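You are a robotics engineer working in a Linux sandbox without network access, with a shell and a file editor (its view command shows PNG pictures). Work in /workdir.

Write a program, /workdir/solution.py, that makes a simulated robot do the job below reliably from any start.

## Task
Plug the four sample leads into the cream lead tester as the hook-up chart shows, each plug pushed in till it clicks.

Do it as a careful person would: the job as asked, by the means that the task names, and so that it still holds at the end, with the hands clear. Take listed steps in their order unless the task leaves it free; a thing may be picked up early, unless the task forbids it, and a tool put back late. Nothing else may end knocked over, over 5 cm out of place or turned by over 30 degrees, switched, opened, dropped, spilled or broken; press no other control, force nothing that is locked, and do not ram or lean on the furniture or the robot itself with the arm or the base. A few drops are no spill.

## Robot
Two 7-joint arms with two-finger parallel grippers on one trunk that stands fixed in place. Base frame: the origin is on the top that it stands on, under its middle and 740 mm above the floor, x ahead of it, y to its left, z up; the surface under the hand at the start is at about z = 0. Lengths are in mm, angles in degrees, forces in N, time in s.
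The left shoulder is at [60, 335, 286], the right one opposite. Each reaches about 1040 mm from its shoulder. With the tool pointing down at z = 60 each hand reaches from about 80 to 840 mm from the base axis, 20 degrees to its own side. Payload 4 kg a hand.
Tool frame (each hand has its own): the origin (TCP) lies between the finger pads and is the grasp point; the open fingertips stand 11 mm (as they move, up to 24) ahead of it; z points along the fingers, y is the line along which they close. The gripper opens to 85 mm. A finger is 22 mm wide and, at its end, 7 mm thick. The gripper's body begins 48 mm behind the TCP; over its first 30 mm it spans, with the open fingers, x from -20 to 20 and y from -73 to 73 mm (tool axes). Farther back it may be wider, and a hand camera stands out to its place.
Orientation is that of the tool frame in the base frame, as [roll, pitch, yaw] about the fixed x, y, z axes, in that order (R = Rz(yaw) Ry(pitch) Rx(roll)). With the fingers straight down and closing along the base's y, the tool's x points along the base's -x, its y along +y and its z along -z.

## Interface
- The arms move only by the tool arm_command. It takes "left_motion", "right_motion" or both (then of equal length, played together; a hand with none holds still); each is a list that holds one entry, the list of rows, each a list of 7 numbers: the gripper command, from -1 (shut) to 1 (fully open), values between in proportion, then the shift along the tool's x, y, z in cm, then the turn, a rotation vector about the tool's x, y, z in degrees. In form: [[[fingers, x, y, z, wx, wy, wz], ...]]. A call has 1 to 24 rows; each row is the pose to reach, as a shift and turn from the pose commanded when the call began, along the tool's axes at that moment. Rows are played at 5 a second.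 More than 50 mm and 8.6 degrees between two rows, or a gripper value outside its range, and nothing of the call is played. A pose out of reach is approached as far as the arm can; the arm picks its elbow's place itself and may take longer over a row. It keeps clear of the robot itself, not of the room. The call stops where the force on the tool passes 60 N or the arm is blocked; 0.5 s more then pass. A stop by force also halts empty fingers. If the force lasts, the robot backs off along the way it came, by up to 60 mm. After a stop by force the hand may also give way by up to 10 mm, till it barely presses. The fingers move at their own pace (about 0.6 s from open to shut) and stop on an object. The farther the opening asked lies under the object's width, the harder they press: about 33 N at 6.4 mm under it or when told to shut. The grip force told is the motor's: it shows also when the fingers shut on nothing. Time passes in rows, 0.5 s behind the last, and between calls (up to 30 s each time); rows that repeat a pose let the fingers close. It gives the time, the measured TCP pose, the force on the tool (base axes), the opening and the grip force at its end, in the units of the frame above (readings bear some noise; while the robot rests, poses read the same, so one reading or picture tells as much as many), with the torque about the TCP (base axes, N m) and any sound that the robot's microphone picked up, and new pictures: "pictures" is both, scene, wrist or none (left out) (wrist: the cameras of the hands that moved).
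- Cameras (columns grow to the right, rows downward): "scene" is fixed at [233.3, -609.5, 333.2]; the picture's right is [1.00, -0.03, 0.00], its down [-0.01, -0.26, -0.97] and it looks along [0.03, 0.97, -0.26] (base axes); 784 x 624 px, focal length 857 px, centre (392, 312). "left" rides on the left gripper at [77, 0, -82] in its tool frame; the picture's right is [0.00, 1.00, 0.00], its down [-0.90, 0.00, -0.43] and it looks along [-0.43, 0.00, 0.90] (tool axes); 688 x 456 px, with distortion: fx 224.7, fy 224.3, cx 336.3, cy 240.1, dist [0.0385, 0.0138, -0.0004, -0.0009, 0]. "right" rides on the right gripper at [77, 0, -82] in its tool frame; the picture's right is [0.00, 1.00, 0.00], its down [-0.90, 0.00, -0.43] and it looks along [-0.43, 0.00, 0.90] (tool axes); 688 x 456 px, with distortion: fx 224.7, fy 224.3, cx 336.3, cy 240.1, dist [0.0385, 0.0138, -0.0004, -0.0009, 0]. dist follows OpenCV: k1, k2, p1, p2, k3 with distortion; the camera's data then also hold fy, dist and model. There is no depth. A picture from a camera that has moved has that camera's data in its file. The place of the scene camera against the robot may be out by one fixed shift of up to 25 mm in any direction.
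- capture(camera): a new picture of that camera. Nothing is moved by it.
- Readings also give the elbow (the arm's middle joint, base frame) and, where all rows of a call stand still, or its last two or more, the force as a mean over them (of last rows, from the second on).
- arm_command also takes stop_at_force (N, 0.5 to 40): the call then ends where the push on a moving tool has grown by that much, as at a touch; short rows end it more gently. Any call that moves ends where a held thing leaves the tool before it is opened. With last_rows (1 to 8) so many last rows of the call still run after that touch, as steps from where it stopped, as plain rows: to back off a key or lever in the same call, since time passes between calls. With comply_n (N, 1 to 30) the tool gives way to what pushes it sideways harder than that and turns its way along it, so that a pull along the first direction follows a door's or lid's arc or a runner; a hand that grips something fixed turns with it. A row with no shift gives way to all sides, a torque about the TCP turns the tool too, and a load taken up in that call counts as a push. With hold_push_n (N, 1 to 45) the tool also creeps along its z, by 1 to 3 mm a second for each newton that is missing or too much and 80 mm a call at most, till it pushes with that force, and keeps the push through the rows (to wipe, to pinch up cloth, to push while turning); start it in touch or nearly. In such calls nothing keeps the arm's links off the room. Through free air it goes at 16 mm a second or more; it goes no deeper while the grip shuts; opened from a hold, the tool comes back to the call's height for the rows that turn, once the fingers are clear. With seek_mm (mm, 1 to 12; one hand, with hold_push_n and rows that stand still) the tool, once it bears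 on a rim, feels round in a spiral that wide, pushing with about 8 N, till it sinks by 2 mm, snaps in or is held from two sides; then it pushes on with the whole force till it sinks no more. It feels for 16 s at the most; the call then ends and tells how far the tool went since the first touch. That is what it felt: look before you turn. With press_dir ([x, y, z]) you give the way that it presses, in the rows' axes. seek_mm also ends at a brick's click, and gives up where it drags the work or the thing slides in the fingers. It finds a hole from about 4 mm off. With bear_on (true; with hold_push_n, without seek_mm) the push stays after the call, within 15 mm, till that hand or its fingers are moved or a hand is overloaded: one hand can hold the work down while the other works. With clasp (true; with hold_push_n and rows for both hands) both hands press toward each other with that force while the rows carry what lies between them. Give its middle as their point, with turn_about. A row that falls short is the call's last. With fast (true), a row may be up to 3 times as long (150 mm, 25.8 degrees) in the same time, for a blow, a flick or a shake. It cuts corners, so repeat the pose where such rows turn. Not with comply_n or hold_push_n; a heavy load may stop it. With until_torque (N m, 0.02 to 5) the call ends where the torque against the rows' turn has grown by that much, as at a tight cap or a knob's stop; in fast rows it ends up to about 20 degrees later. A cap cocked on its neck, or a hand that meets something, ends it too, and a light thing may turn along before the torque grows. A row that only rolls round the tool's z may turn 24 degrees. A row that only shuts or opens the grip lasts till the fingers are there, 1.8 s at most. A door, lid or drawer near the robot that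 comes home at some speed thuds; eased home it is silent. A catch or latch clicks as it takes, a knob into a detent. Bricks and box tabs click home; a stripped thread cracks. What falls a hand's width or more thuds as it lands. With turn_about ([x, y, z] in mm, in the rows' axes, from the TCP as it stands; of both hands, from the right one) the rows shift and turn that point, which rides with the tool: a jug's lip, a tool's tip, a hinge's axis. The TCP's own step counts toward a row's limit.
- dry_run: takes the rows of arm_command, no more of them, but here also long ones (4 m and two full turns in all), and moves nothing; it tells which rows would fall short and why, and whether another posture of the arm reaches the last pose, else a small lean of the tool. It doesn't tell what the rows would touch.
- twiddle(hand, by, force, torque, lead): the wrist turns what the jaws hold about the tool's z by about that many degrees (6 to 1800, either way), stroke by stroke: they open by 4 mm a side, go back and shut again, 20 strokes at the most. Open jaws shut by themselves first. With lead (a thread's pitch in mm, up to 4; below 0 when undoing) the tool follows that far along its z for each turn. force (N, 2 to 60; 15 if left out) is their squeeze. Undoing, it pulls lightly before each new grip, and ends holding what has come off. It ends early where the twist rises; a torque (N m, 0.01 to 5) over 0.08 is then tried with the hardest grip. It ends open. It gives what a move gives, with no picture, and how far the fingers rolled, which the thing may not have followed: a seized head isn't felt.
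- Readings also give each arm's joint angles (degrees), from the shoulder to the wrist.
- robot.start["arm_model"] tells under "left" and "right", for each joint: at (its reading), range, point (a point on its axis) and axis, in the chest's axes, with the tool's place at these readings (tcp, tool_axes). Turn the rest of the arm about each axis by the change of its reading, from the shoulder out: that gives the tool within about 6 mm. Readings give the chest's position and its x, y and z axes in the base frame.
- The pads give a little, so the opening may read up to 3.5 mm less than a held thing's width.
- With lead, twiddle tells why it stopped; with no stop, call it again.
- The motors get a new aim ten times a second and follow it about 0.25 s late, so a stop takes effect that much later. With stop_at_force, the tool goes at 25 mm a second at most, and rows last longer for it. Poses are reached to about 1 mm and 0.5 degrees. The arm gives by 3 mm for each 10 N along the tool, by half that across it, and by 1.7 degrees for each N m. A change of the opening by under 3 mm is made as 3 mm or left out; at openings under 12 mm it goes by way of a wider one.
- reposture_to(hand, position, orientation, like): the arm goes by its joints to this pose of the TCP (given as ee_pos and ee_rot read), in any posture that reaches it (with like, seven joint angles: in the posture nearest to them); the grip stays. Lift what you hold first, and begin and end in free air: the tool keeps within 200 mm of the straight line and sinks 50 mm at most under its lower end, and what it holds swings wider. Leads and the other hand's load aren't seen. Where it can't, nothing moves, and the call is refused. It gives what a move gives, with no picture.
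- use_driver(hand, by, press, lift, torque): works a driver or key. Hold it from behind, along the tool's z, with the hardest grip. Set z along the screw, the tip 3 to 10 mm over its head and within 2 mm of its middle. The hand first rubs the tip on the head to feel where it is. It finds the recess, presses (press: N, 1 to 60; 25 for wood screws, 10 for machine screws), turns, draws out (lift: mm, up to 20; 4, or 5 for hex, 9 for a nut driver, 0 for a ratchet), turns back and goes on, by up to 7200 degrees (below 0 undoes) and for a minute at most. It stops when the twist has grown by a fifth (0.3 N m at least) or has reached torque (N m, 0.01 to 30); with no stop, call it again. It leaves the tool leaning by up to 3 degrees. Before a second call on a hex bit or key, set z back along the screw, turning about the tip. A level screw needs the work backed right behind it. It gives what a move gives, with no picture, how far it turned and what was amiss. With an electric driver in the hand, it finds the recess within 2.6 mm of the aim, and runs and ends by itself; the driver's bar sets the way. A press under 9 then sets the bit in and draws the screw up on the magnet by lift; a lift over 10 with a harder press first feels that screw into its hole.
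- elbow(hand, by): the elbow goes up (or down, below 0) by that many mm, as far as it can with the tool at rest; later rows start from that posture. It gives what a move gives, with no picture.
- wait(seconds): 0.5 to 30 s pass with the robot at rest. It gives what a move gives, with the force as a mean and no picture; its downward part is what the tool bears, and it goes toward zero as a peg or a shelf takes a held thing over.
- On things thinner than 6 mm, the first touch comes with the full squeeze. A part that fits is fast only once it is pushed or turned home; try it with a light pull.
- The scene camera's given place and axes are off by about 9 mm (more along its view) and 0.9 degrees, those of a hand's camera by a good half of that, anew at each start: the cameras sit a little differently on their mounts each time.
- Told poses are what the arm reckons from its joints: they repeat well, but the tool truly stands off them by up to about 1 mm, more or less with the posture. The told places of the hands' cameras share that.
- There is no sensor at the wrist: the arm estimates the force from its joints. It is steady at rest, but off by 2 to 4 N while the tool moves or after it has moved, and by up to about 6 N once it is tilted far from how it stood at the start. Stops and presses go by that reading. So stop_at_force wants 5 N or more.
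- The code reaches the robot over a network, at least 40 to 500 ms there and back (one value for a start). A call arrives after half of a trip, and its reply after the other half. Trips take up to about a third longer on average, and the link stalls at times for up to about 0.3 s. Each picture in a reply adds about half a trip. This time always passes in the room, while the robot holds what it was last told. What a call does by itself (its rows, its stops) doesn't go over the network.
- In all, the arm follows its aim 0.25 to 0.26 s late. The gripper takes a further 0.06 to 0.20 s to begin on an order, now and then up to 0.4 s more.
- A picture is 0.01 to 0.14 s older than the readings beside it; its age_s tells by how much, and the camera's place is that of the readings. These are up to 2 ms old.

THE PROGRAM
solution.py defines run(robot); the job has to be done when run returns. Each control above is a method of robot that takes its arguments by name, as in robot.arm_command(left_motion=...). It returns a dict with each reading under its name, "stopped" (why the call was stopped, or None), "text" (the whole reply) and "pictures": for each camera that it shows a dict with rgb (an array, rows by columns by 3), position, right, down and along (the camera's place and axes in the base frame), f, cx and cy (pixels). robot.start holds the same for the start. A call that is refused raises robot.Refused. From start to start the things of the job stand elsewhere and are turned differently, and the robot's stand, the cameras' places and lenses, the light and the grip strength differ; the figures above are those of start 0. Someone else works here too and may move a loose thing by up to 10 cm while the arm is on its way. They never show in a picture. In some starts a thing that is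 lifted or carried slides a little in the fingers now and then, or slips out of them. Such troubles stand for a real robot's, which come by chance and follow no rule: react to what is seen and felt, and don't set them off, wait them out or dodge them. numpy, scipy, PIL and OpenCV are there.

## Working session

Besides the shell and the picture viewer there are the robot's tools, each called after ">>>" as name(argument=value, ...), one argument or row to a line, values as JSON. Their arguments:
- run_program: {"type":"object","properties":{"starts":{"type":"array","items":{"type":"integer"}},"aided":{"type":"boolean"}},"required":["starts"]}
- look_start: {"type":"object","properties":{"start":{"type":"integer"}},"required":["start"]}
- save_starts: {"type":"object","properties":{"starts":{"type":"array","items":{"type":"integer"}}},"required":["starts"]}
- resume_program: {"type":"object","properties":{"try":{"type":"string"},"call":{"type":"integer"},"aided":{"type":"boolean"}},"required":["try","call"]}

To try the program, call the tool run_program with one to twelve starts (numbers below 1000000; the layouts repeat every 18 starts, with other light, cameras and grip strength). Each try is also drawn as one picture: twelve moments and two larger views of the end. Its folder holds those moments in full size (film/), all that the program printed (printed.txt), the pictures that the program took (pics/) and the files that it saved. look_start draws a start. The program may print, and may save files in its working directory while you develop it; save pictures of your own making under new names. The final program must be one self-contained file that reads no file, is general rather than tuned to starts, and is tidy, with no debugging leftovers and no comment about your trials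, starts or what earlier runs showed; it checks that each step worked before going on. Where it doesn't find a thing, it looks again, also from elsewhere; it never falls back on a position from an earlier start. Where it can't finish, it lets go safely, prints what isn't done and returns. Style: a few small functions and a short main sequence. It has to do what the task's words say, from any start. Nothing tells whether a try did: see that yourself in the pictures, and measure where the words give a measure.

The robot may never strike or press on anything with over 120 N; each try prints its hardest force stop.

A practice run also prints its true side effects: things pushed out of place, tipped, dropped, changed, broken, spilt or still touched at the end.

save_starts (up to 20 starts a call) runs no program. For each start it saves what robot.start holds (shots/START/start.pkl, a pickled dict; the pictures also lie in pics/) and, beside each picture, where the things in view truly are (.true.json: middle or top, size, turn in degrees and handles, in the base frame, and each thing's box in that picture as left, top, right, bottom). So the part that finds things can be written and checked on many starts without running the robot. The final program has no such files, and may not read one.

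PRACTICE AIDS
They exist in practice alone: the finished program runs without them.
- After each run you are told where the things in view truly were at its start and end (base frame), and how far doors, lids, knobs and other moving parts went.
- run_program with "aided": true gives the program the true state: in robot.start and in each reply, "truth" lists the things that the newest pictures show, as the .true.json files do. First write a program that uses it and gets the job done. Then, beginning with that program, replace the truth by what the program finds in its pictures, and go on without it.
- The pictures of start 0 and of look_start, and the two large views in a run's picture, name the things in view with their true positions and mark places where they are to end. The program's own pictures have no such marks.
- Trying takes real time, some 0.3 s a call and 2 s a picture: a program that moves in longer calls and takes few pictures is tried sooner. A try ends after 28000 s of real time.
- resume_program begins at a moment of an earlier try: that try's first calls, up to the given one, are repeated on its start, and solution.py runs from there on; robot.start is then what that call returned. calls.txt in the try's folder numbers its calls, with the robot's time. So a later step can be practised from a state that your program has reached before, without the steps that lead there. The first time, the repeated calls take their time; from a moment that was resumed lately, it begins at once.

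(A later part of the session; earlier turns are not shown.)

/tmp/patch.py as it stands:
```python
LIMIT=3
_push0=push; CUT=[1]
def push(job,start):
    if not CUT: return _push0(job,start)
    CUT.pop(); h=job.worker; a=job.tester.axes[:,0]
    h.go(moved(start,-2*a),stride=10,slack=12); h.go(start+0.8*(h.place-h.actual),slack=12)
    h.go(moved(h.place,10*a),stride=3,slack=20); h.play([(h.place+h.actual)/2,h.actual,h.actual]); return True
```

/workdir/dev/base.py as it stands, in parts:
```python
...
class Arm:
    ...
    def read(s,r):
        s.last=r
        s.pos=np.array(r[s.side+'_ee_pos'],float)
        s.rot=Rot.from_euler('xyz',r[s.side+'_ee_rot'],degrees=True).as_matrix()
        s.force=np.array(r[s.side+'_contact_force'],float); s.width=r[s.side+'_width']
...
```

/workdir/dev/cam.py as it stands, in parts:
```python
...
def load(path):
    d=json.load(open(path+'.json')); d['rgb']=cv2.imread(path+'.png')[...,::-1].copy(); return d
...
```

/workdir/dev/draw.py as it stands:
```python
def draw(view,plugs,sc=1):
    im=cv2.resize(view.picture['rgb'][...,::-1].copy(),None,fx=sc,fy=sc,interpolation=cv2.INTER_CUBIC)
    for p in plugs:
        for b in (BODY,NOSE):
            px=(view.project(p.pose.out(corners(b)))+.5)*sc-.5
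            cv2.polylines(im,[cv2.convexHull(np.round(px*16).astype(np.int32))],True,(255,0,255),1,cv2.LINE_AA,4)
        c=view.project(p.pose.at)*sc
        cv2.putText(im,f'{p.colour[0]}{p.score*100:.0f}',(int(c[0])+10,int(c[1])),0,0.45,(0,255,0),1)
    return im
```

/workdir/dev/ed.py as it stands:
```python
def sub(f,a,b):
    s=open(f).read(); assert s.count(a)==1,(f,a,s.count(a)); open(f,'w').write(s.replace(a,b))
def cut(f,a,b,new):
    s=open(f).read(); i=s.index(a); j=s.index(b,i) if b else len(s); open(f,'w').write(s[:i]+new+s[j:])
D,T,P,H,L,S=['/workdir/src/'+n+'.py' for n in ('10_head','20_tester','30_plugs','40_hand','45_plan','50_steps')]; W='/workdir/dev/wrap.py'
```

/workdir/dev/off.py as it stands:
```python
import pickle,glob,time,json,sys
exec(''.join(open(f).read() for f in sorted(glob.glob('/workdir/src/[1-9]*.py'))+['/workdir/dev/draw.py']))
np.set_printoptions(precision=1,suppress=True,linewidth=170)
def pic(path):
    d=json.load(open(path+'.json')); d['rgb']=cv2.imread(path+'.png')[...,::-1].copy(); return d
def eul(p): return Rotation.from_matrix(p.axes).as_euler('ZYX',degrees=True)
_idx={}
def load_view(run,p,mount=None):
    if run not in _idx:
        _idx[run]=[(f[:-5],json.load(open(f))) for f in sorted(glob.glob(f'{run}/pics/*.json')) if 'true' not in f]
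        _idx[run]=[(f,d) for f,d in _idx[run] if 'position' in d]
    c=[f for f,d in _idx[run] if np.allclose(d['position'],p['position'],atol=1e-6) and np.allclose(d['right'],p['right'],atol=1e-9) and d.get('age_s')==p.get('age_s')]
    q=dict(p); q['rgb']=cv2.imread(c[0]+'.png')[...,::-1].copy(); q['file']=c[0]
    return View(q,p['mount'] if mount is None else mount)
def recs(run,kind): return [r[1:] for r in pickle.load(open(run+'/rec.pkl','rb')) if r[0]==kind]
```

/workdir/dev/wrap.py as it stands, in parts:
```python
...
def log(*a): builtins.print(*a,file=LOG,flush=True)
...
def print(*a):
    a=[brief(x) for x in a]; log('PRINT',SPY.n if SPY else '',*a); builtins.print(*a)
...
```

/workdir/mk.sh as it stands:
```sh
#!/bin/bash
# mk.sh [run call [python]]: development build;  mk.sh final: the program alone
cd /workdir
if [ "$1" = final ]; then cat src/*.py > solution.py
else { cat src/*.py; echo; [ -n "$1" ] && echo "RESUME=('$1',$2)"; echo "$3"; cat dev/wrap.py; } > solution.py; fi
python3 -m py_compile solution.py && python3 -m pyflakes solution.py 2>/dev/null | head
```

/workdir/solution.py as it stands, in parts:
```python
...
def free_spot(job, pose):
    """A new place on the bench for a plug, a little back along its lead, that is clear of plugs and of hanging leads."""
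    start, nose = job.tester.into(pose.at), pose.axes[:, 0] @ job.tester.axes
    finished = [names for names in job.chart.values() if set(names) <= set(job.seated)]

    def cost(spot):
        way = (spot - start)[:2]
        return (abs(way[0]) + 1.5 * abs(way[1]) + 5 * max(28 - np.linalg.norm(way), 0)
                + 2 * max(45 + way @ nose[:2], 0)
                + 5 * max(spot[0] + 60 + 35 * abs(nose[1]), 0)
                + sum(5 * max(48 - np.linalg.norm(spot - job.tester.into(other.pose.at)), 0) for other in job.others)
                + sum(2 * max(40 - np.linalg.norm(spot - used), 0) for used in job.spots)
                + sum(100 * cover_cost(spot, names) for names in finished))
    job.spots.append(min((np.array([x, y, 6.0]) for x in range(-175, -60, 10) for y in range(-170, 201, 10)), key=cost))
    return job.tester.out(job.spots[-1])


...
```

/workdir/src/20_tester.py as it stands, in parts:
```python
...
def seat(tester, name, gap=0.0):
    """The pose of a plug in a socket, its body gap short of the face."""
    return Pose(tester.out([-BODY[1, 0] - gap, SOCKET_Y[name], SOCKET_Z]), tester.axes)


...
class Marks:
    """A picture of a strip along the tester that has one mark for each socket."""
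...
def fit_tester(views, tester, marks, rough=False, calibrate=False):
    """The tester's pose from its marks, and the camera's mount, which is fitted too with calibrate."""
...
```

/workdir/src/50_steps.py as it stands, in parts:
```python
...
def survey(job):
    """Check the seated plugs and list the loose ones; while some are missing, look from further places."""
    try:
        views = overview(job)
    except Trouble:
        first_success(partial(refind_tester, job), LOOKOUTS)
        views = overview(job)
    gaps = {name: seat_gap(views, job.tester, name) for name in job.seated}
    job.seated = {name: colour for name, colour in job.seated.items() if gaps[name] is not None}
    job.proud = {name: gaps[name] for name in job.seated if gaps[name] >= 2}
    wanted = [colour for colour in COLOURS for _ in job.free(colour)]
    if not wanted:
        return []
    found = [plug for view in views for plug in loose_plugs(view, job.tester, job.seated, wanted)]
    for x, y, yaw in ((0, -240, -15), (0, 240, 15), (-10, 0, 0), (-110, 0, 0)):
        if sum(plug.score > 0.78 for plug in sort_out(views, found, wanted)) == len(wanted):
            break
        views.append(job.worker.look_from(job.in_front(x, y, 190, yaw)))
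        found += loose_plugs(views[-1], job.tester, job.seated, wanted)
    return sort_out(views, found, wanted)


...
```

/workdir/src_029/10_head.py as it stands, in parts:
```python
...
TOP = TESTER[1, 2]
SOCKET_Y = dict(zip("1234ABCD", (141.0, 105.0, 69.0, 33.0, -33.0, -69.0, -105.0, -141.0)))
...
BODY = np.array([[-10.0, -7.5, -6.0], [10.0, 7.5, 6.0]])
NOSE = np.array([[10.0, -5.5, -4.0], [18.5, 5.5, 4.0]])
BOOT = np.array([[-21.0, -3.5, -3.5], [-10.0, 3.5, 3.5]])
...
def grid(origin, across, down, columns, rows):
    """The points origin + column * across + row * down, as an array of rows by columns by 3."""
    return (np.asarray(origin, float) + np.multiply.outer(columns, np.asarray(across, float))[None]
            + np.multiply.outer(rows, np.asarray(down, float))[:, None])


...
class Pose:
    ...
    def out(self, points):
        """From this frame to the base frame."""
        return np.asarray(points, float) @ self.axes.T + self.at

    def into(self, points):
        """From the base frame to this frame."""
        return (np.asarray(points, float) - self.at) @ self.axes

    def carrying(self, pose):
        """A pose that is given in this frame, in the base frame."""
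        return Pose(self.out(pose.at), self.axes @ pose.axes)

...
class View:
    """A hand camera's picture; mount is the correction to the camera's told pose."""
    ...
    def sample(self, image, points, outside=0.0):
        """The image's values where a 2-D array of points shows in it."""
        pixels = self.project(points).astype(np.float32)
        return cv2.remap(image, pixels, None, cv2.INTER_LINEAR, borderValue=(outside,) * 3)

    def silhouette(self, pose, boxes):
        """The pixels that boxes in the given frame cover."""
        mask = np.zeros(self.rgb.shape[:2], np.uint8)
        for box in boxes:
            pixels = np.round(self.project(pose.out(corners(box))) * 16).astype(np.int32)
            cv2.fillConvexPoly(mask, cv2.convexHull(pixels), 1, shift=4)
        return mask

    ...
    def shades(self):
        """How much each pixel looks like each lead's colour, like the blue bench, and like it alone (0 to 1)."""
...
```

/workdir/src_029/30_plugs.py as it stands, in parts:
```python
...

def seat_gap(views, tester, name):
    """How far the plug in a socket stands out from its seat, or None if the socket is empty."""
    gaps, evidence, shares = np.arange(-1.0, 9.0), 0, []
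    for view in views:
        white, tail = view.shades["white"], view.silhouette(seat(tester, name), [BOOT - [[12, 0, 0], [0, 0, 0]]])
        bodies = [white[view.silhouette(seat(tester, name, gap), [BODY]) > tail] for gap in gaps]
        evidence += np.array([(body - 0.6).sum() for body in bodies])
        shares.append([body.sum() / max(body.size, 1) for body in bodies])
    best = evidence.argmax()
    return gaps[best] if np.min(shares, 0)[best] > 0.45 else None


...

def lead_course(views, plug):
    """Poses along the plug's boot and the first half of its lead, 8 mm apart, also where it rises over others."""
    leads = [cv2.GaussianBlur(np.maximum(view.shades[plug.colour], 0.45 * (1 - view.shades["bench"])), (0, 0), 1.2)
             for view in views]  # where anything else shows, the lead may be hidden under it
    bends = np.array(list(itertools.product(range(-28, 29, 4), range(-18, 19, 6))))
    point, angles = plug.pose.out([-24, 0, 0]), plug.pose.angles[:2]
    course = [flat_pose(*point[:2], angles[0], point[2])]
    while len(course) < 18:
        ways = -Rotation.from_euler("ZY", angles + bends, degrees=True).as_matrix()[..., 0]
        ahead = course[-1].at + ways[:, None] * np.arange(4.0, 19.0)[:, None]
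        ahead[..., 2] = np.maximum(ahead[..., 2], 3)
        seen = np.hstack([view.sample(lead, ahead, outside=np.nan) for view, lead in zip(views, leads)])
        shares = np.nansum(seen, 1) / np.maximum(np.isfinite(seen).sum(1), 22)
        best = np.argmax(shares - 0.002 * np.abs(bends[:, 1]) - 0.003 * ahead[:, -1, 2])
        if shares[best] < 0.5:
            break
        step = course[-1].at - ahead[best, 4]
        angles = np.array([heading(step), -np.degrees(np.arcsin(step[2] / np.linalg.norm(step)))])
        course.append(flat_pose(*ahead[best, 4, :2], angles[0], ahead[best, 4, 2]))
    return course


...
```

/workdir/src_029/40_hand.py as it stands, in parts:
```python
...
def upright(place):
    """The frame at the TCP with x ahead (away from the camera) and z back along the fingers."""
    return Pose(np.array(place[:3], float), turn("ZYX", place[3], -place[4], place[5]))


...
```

```bash
cd /workdir && cut -c1-200 runs/030_start91/log.txt
```

```text
SURVEY 288 p2 800s [398.2 -22.2] -0.8 1234ABC  w(-86,-87,-57)
 move white [-86.2 -87.4] -> D
  inspect p3 white 0.96 z6.0 [-57.5  -0.    0. ] TRUE whi [ 0.6 -0.7 -0. ] yaw -58 tilt 90 [0.0, 12.0]
  grasp 0 r SQ  cost 0 [-5.  -0.  19.7] [-57.5   0.    0. ] 27 entry [  0. -12.] 18  0.6s
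  bear [0.8 2.2 2.3] [ 6.9 10.8 42.8]
  in hand p7 [  5.    0.  -19.8] 15.0 nose -0.5  ERR [ 0.2 -0.2 -0.5] tilt 90 [39.0, 51.0]
SURVEY 323 p9 892s [398.  -22.9] -0.7 1234ABCD  
PRINT 328 All four leads are plugged in.
```

```bash
cd /workdir && cat > dev/t36.py <<'E'
exec(open('dev/off.py').read())
import re
def overview_pairs(run):
    """(views, tester, seated) of every survey, from states, pictures and the log."""
    St=pickle.load(open(run+'/states.pkl','rb')); files=[f[:-5] for f in sorted(glob.glob(run+'/pics/*.json'),key=lambda f:int(f.split('/')[-1].split('_')[0])) if 'true' not in f and '/000_' not in f]
    return St,files
if __name__=='__main__':
    ims=[]
    for run in ('runs/030_start91','runs/029_start91'):
        St,files=overview_pairs(run); S=St[max(St)]; mount=S['hands'][S['worker']=='right'][0]
        V=[View(pic(f),mount) for f in files[-2:]]
        T,_=fit_tester(V,Pose(*S['tester']),Marks(np.array([16.0,0.0,TOP]),np.array([1.0,0,0]),12,12,S['labels']))
        print({n:float(seat_gap(V,T,n)) for n in SOCKET_Y})
        for v in V:
            im=v.sample(v.rgb,T.out(grid([0,0,51],[0,1,0],[1,0,0],np.arange(-165,165,.25),np.arange(-40,10,.25))))[...,::-1].astype(np.uint8).copy()
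            for y in SOCKET_Y.values(): cv2.rectangle(im,(int((y+165-7.5)*4),80),(int((y+165+7.5)*4),160),(0,0,255),1)
            ims.append(im)
    cv2.imwrite('v/a.png',np.vstack(ims))
E
python3 dev/t36.py
```

```text
{'1': 0.0, '2': -1.0, '3': -1.0, '4': -1.0, 'A': -1.0, 'B': -1.0, 'C': -1.0, 'D': -1.0}
{'1': -1.0, '2': -1.0, '3': -1.0, '4': -1.0, 'A': -1.0, 'B': -1.0, 'C': -1.0, 'D': -1.0}
```

View /workdir/v/a.png

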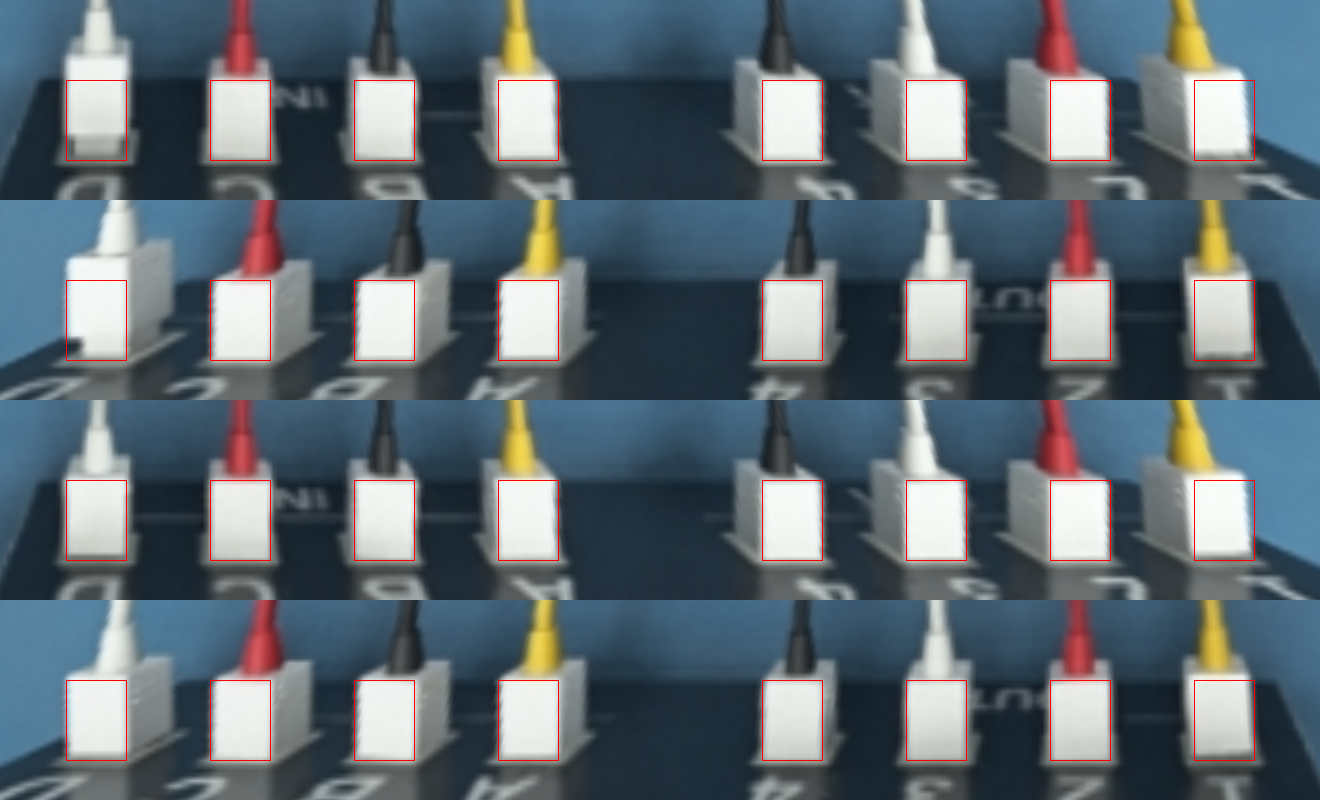

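```bash
cd /workdir && cat > dev/t37.py <<'E'
exec(open('dev/off.py').read())
import re
from multiprocessing import Pool
cv2.setNumThreads(1)
XS,YS=np.arange(-8,14,.25),np.arange(-7,7.1,1)
def one(run):
    out=[]
    try: St=pickle.load(open(run+'/states.pkl','rb'))
    except OSError: return out
    files=[f[:-5] for f in sorted(glob.glob(run+'/pics/*.json'),key=lambda f:int(f.split('/')[-1].split('_')[0])) if 'true' not in f and '/000_' not in f]
    over=[]
    for i in range(len(files)-1):
        a,b=(json.load(open(f+'.json')) for f in files[i:i+2])
        if all('position' in d and abs(d['position'][2]-272)<4 for d in (a,b)) and abs(np.linalg.norm(np.subtract(a['position'],b['position']))-220)<4 and abs(np.dot(a['right'],b['right'])-1)<1e-3: over.append(i)
    keys=sorted(St)
    if len(over)!=len(keys): keys,over=keys[-1:],over[-1:]
    for k,i in zip(keys,over):
        S=St[k]
        if not S['seated']: continue
        V=[View(pic(f),S['hands'][f.endswith('right')][0]) for f in files[i:i+2]]
        try: T,_=fit_tester(V,Pose(*S['tester']),Marks(np.array([16.0,0.0,TOP]),np.array([1.0,0,0]),12,12,S['labels']))
        except Trouble: continue
        for n in S['seated']:
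            pts=seat(T,n).out(grid([-10,0,6],[-1,0,0],[0,1,0],XS,YS))
            out.append((run[5:],k,n,seat_gap(V,T,n),np.array([v.sample(v.rgb,pts) for v in V]).astype(np.uint8),[abs(T.into(v.pose.at)[1]-SOCKET_Y[n]) for v in V]))
    return out
with Pool(2) as P: R=sum(P.map(one,sorted(glob.glob('runs/02[2479]_*')+glob.glob('runs/030*')),1),[])
pickle.dump(R,open('v/t37.pkl','wb')); print(len(R))
E
OMP_NUM_THREADS=1 python3 dev/t37.py; cat > dev/t38.py <<'E'
import pickle,numpy as np
R=pickle.load(open('v/t37.pkl','rb')); XS,YS=np.arange(-8,14,.25),np.arange(-7,7.1,1)
def gap(im,frac,ys,comb):
    g=[]
    for v in im:
        light=v.min(-1)[np.isin(abs(YS),ys)].mean(0); g.append(XS[np.argmax(light<frac*np.maximum.accumulate(light))])
    return comb(g)
for frac,ys,comb in ((.85,range(8),min),(.85,(5,6),min),(.8,(5,6),min),(.8,(4,5,6),min),(.85,(4,5,6),min),(.85,(4,5,6),np.mean),(.75,(5,6),min)):
    G=np.array([gap(r[4],frac,list(ys),comb) for r in R]); ok=np.array([r[3] is not None and not(r[0]=='030_start91' and r[2]=='D') for r in R]); w=np.array([r[2] in '3D' for r in R])
    print(frac,list(ys),comb.__name__,[np.percentile(G[ok&m],[1,10,50,90,99,100]).round(1).tolist() for m in (w,~w)],[float(g) for g,r in zip(G,R) if r[0]=='030_start91' and r[2]=='D'],(G[ok]>=3).sum())
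print([r[:3] for r in R if r[3] is None])
E
python3 dev/t38.py
```

```text
1950
0.85 [0, 1, 2, 3, 4, 5, 6, 7] min [[-0.8, -0.2, 0.2, 1.2, 4.2, 4.2], [-0.8, -0.5, 0.0, 0.8, 1.5, 2.2]] [5.75] 9
0.85 [5, 6] min [[-0.8, -0.5, 0.0, 0.8, 2.2, 3.0], [-0.8, -0.5, 0.0, 0.5, 1.2, 1.8]] [5.5] 2
0.8 [5, 6] min [[-0.5, -0.2, 0.2, 1.2, 3.8, 4.2], [-0.5, -0.2, 0.2, 0.8, 1.8, 2.2]] [5.75] 9
0.8 [4, 5, 6] min [[-0.5, 0.0, 0.5, 1.5, 3.8, 4.0], [-0.5, 0.0, 0.2, 1.0, 1.8, 2.2]] [5.75] 9
0.85 [4, 5, 6] min [[-0.8, -0.3, 0.0, 1.0, 2.9, 3.0], [-0.8, -0.2, 0.0, 0.8, 1.5, 2.0]] [5.5] 3
0.85 [4, 5, 6] mean [[-0.4, -0.1, 0.4, 1.2, 3.6, 3.8], [-0.5, -0.1, 0.2, 0.9, 1.8, 2.4]] [5.625] 9
0.75 [5, 6] min [[-0.2, 0.0, 0.8, 1.8, 4.7, 4.8], [-0.2, 0.0, 0.5, 1.0, 2.0, 2.5]] [6.0] 10
[('022_start32', 364, 'A'), ('024_start53', 281, '2'), ('027_start61', 180, '1'), ('027_start61', 579, '3'), ('027_start77', 191, 'A'), ('029_start82', 236, '4')]
```

```bash
cd /workdir && cat > /tmp/e.py <<'E'
exec(open('dev/ed.py').read())
cut(P,'def seat_gap(','def lead_course(','''def light_ends(view, pose, edge, ys, start, share):
    """How far outside an edge of a plug's top the light really falls off to a share of its peak."""
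    shifts = np.arange(start, 14.0, 0.25)
    points = pose.out(grid(edge, [np.sign(edge[0]), 0, 0], [0, 1, 0], shifts, np.array(ys, float)))
    light = view.sample(view.rgb, points).min(-1).mean(0)
    return shifts[np.argmax(light < share * np.maximum.accumulate(light))]


def seat_gap(views, tester, name):
    """How far the plug in a socket stands out from its seat, or None if the socket is empty."""
    gap = min(light_ends(view, seat(tester, name), BODY[1] * [-1, 0, 1], (-6, -5, 5, 6), -8, 0.85) for view in views)
    pose = seat(tester, name, np.clip(gap, 0, 8))
    for view in views:
        body = view.silhouette(pose, [BODY]) > view.silhouette(pose, [BOOT])
        if view.shades["white"][body].sum() <= 0.45 * body.sum():
            return None
    return gap


def nose_shift(view, pose):
    """How far a held plug's nose, which is light against the tester's face, lies ahead of its expected place."""
    return light_ends(view, pose, NOSE[1] * [1, 0, 1], range(-2, 3), -14, 0.6)


''')
sub(S,'if gaps[name] >= 2}','if gaps[name] >= 3.5}')
E
python3 /tmp/e.py; cp v/t37.pkl v/t37_old.pkl; sed -i "s/for n in S\['seated'\]:/for n in SOCKET_Y:/; s/out.append((run\[5:\],k,n,seat_gap(V,T,n),/out.append((run[5:],k,n,seat_gap(V,T,n),n in S['seated'],/" dev/t37.py; OMP_NUM_THREADS=1 python3 dev/t37.py; python3 - <<'E'
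import pickle,numpy as np
R=pickle.load(open('/workdir/v/t37.pkl','rb'))
print('seated but None',[r[:3] for r in R if r[4] and r[3] is None])
print('empty but seen',[r[:4] for r in R if not r[4] and r[3] is not None])
print('large',[(*r[:3],float(r[3])) for r in R if r[4] and r[3] is not None and r[3]>2])
E
cat > dev/t33.py <<'E'
exec(open('dev/off.py').read())
def old(view, pose):
    shifts = np.arange(-14.0, 14.0, 0.25)
    points = pose.out(grid(NOSE[1] * [1, 0, 1], [1, 0, 0], [0, 1, 0], shifts, np.arange(-2.0, 3.0)))
    light = view.sample(view.rgb[..., 0], points).mean(0)
    return shifts[np.argmax(light < 0.6 * np.maximum.accumulate(light))]
d=[]
for run in sorted(glob.glob('runs/02[479]_*')):
    for p,act,now,T,name,w in recs(run,'aim'):
        v=load_view(run,p); q=upright(act).carrying(Pose(*now)); d.append(nose_shift(v,q)-old(v,q))
print(Counter(np.round(d,2).tolist()))
E
python3 dev/t33.py
```

```text
3312
seated but None [('022_start32', 364, 'A'), ('024_start53', 281, '2'), ('027_start61', 180, '1'), ('027_start61', 579, '3'), ('027_start77', 191, 'A'), ('029_start82', 236, '4')]
empty but seen []
large [('027_start61', 1093, 'D', 2.25), ('027_start61', 1156, 'D', 3.0), ('027_start61', 1189, 'D', 3.25), ('030_start91', 323, 'D', 5.5)]
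Counter({0.0: 241, 0.25: 24})
```

```bash
cd /workdir && ./mk.sh 029_start91 288 "" && cat /tmp/patch.py >> solution.py && python3 -m py_compile solution.py
```

```text
(no output)
```

>>> resume_program(
  try="029_start91",
  call=288,
  aided=true,
)

```text
start 91: the program ran to its end; ended at 973 s after 69 calls; force stops 0; side effects: none; picture: runs/031_start91/film.png
truly, at the start (base frame, mm): red sample lead middle [256.0, 61.0, 4.0]; red lead plug middle [314.0, 138.0, 6.0], turned -52.0 degrees; red lead plug middle [343.0, 104.0, 6.0], turned -49.0 degrees; black sample lead middle [251.0, 30.0, 5.0]; black lead plug middle [345.0, 32.0, 7.0], turned -100.0 degrees; black lead plug middle [341.0, -1.0, 6.0], turned -98.0 degrees; yellow sample lead middle [248.0, -80.0, 3.0]; yellow lead plug middle [340.0, -48.0, 6.0], turned -84.0 degrees; yellow lead plug middle [344.0, -92.0, 6.0], turned -84.0 degrees; white sample lead middle [265.0, -217.0, 3.0]; white lead plug middle [354.0, -181.0, 6.0], turned -81.0 degrees; white lead plug middle [361.0, -224.0, 6.0], turned -81.0 degrees; cream lead tester middle [443.0, -24.0, 40.0], turned -91.0 degrees; hook-up chart middle [618.0, -32.0, 140.0], turned -75.0 degrees; green terminal block middle [383.0, -335.0, 20.0], turned -90.0 degrees; orange fuse carrier middle [335.0, -335.0, 20.0], turned -90.0 degrees
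truly, at the end (base frame, mm): red sample lead middle [314.0, -20.0, 31.0]; red lead plug middle [389.0, 82.0, 45.0], turned -90.0 degrees; red lead plug middle [386.0, -128.0, 45.0], turned -92.0 degrees; black sample lead middle [304.0, -20.0, 25.0]; black lead plug middle [388.0, 10.0, 45.0], turned -91.0 degrees; black lead plug middle [386.0, -91.0, 45.0], turned -93.0 degrees; yellow sample lead middle [305.0, 23.0, 27.0]; yellow lead plug middle [388.0, 117.0, 45.0], turned -88.0 degrees; yellow lead plug middle [387.0, -56.0, 45.0], turned -90.0 degrees; white sample lead middle [311.0, -58.0, 34.0]; white lead plug middle [388.0, 46.0, 45.0], turned -90.0 degrees; white lead plug middle [384.0, -164.0, 45.0], turned -90.0 degrees; blue relay board middle [335.0, -435.0, 22.0], turned -90.0 degrees; blue relay board middle [287.0, -435.0, 22.0], turned -90.0 degrees; orange terminal block middle [383.0, -435.0, 20.0], turned -90.0 degrees; leaflet middle [569.0, -640.0, 133.0], turned -90.0 degrees
All four leads are plugged in.
```

```bash
cd /workdir && cut -c1-200 runs/031_start91/log.txt
```

```text
SURVEY 288 p2 800s [398.3 -22.2] -0.8 1234ABC  w(-86,-87,-58)
 move white [-86.1 -87.3] -> D
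  inspect p3 white 0.97 z6.0 [-57.8  -0.    0. ] TRUE whi [ 0.5 -0.7 -0. ] yaw -58 tilt 90 [0.0, 12.0]
  grasp 0 r SQ  cost 0 [-5.   0.  19.7] [-57.8   0.    0. ] 27 entry [ -0. -12.] 18  0.6s
  bear [1.7 2.3 1. ] [ 6.9 11.1 43.6]
  in hand p7 [  4.8   0.  -19.8] 15.0 nose -0.75  ERR [ 0.7 -0.2 -0.4] tilt 90 [39.0, 51.0]
SURVEY 323 p9 893s [397.9 -22.9] -0.7 1234ABCD {'D': np.float64(5.75)} 
  bear [2.2 2.6 2.2] [ 7.4 10.3 45.2]
  in hand p10 [  5.   -0.  -19.7] 15.0 nose -1.75  ERR [-0.3 -0.2 -0.3] tilt 90 [39.0, 51.0]
  push True 342 1.4/-1 3.6/4 4.9/9 8.5/11 | yz [-0.6  0.2] [0.1 0.1] [-0.2  0.5] helper [7.2, 10.3, 45.4]
SURVEY 352 p12 965s [398.3 -22.4] -0.8 1234ABCD  
PRINT 357 All four leads are plugged in.
```

```bash
cd /workdir && ./mk.sh final && awk 'length>120{print FILENAME": "FNR": "length}' solution.py; wc -l solution.py; python3 - <<'E'
import ast,re
s=open('/workdir/solution.py').read(); t=ast.parse(s)
names=[n.name for n in ast.walk(t) if isinstance(n,(ast.FunctionDef,ast.ClassDef))]+[x.id for n in t.body if isinstance(n,ast.Assign) for x in n.targets if isinstance(x,ast.Name)]
print('unused',[n for n in names if len(re.findall(r'\b'+n+r'\b',s))<2])
print('long',sorted([(n.end_lineno-n.lineno+1,n.name) for n in ast.walk(t) if isinstance(n,ast.FunctionDef)])[-6:])
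print(re.findall(r'open\(|pickle|truth|runs/',s))
E
grep -l "not where it was seen" runs/0[12]*/log.txt | tr '\n' ' '; python3 - <<'E'
import glob,re,numpy as np
for f in sorted(glob.glob('/workdir/runs/02*/log.txt')):
    P=[np.array([float(m[1]),float(m[2])]) for m in re.finditer(r'SURVEY \d+ p\d+ \d+s \[\s*(\S+)\s+([^\]\s]+)\s*\]',open(f).read())]
    if len(P)>1:
        d=np.linalg.norm(np.diff(P,axis=0),axis=1).max(); tot=np.linalg.norm(P[-1]-P[0])
        if d>6 or tot>6: print(f[14:-8],round(d),round(tot),end='; ')
E
```

```text
solution.py: 928: 121
1367 solution.py
unused ['run']
long [(22, 'outline_matches'), (23, 'fit_tester'), (24, 'chart_reading'), (24, 'push'), (27, 'plan_grasp'), (30, 'plug_in')]
[]
runs/015_start24/log.txt runs/015_start25/log.txt runs/015_start37/log.txt runs/020_start23/log.txt runs/022_start32/log.txt runs/027_start61/log.txt 020_start23 36 36; 024_start41 18 33; 024_start53 6 5; 027_start61 20 23; 027_start77 7 6; 028_start61 10 11; 029_start82 16 16; 
```

```bash
cd /workdir && cat > /tmp/e.py <<'E'
exec(open('dev/ed.py').read())
sub(L,'"""A new place on the bench for a plug, a little back along its lead, that is clear of plugs and of hanging leads."""','"""A new place on the bench for a plug, a little back along its lead and clear of plugs and hanging leads."""')
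E
python3 /tmp/e.py && ./mk.sh final && awk 'length>120' solution.py | wc -l && md5sum solution.py && rm -rf src_032 && cp -r src src_032
```

```text
0
fcce7ba8204c4a4e839741411cb856c9  solution.py
```

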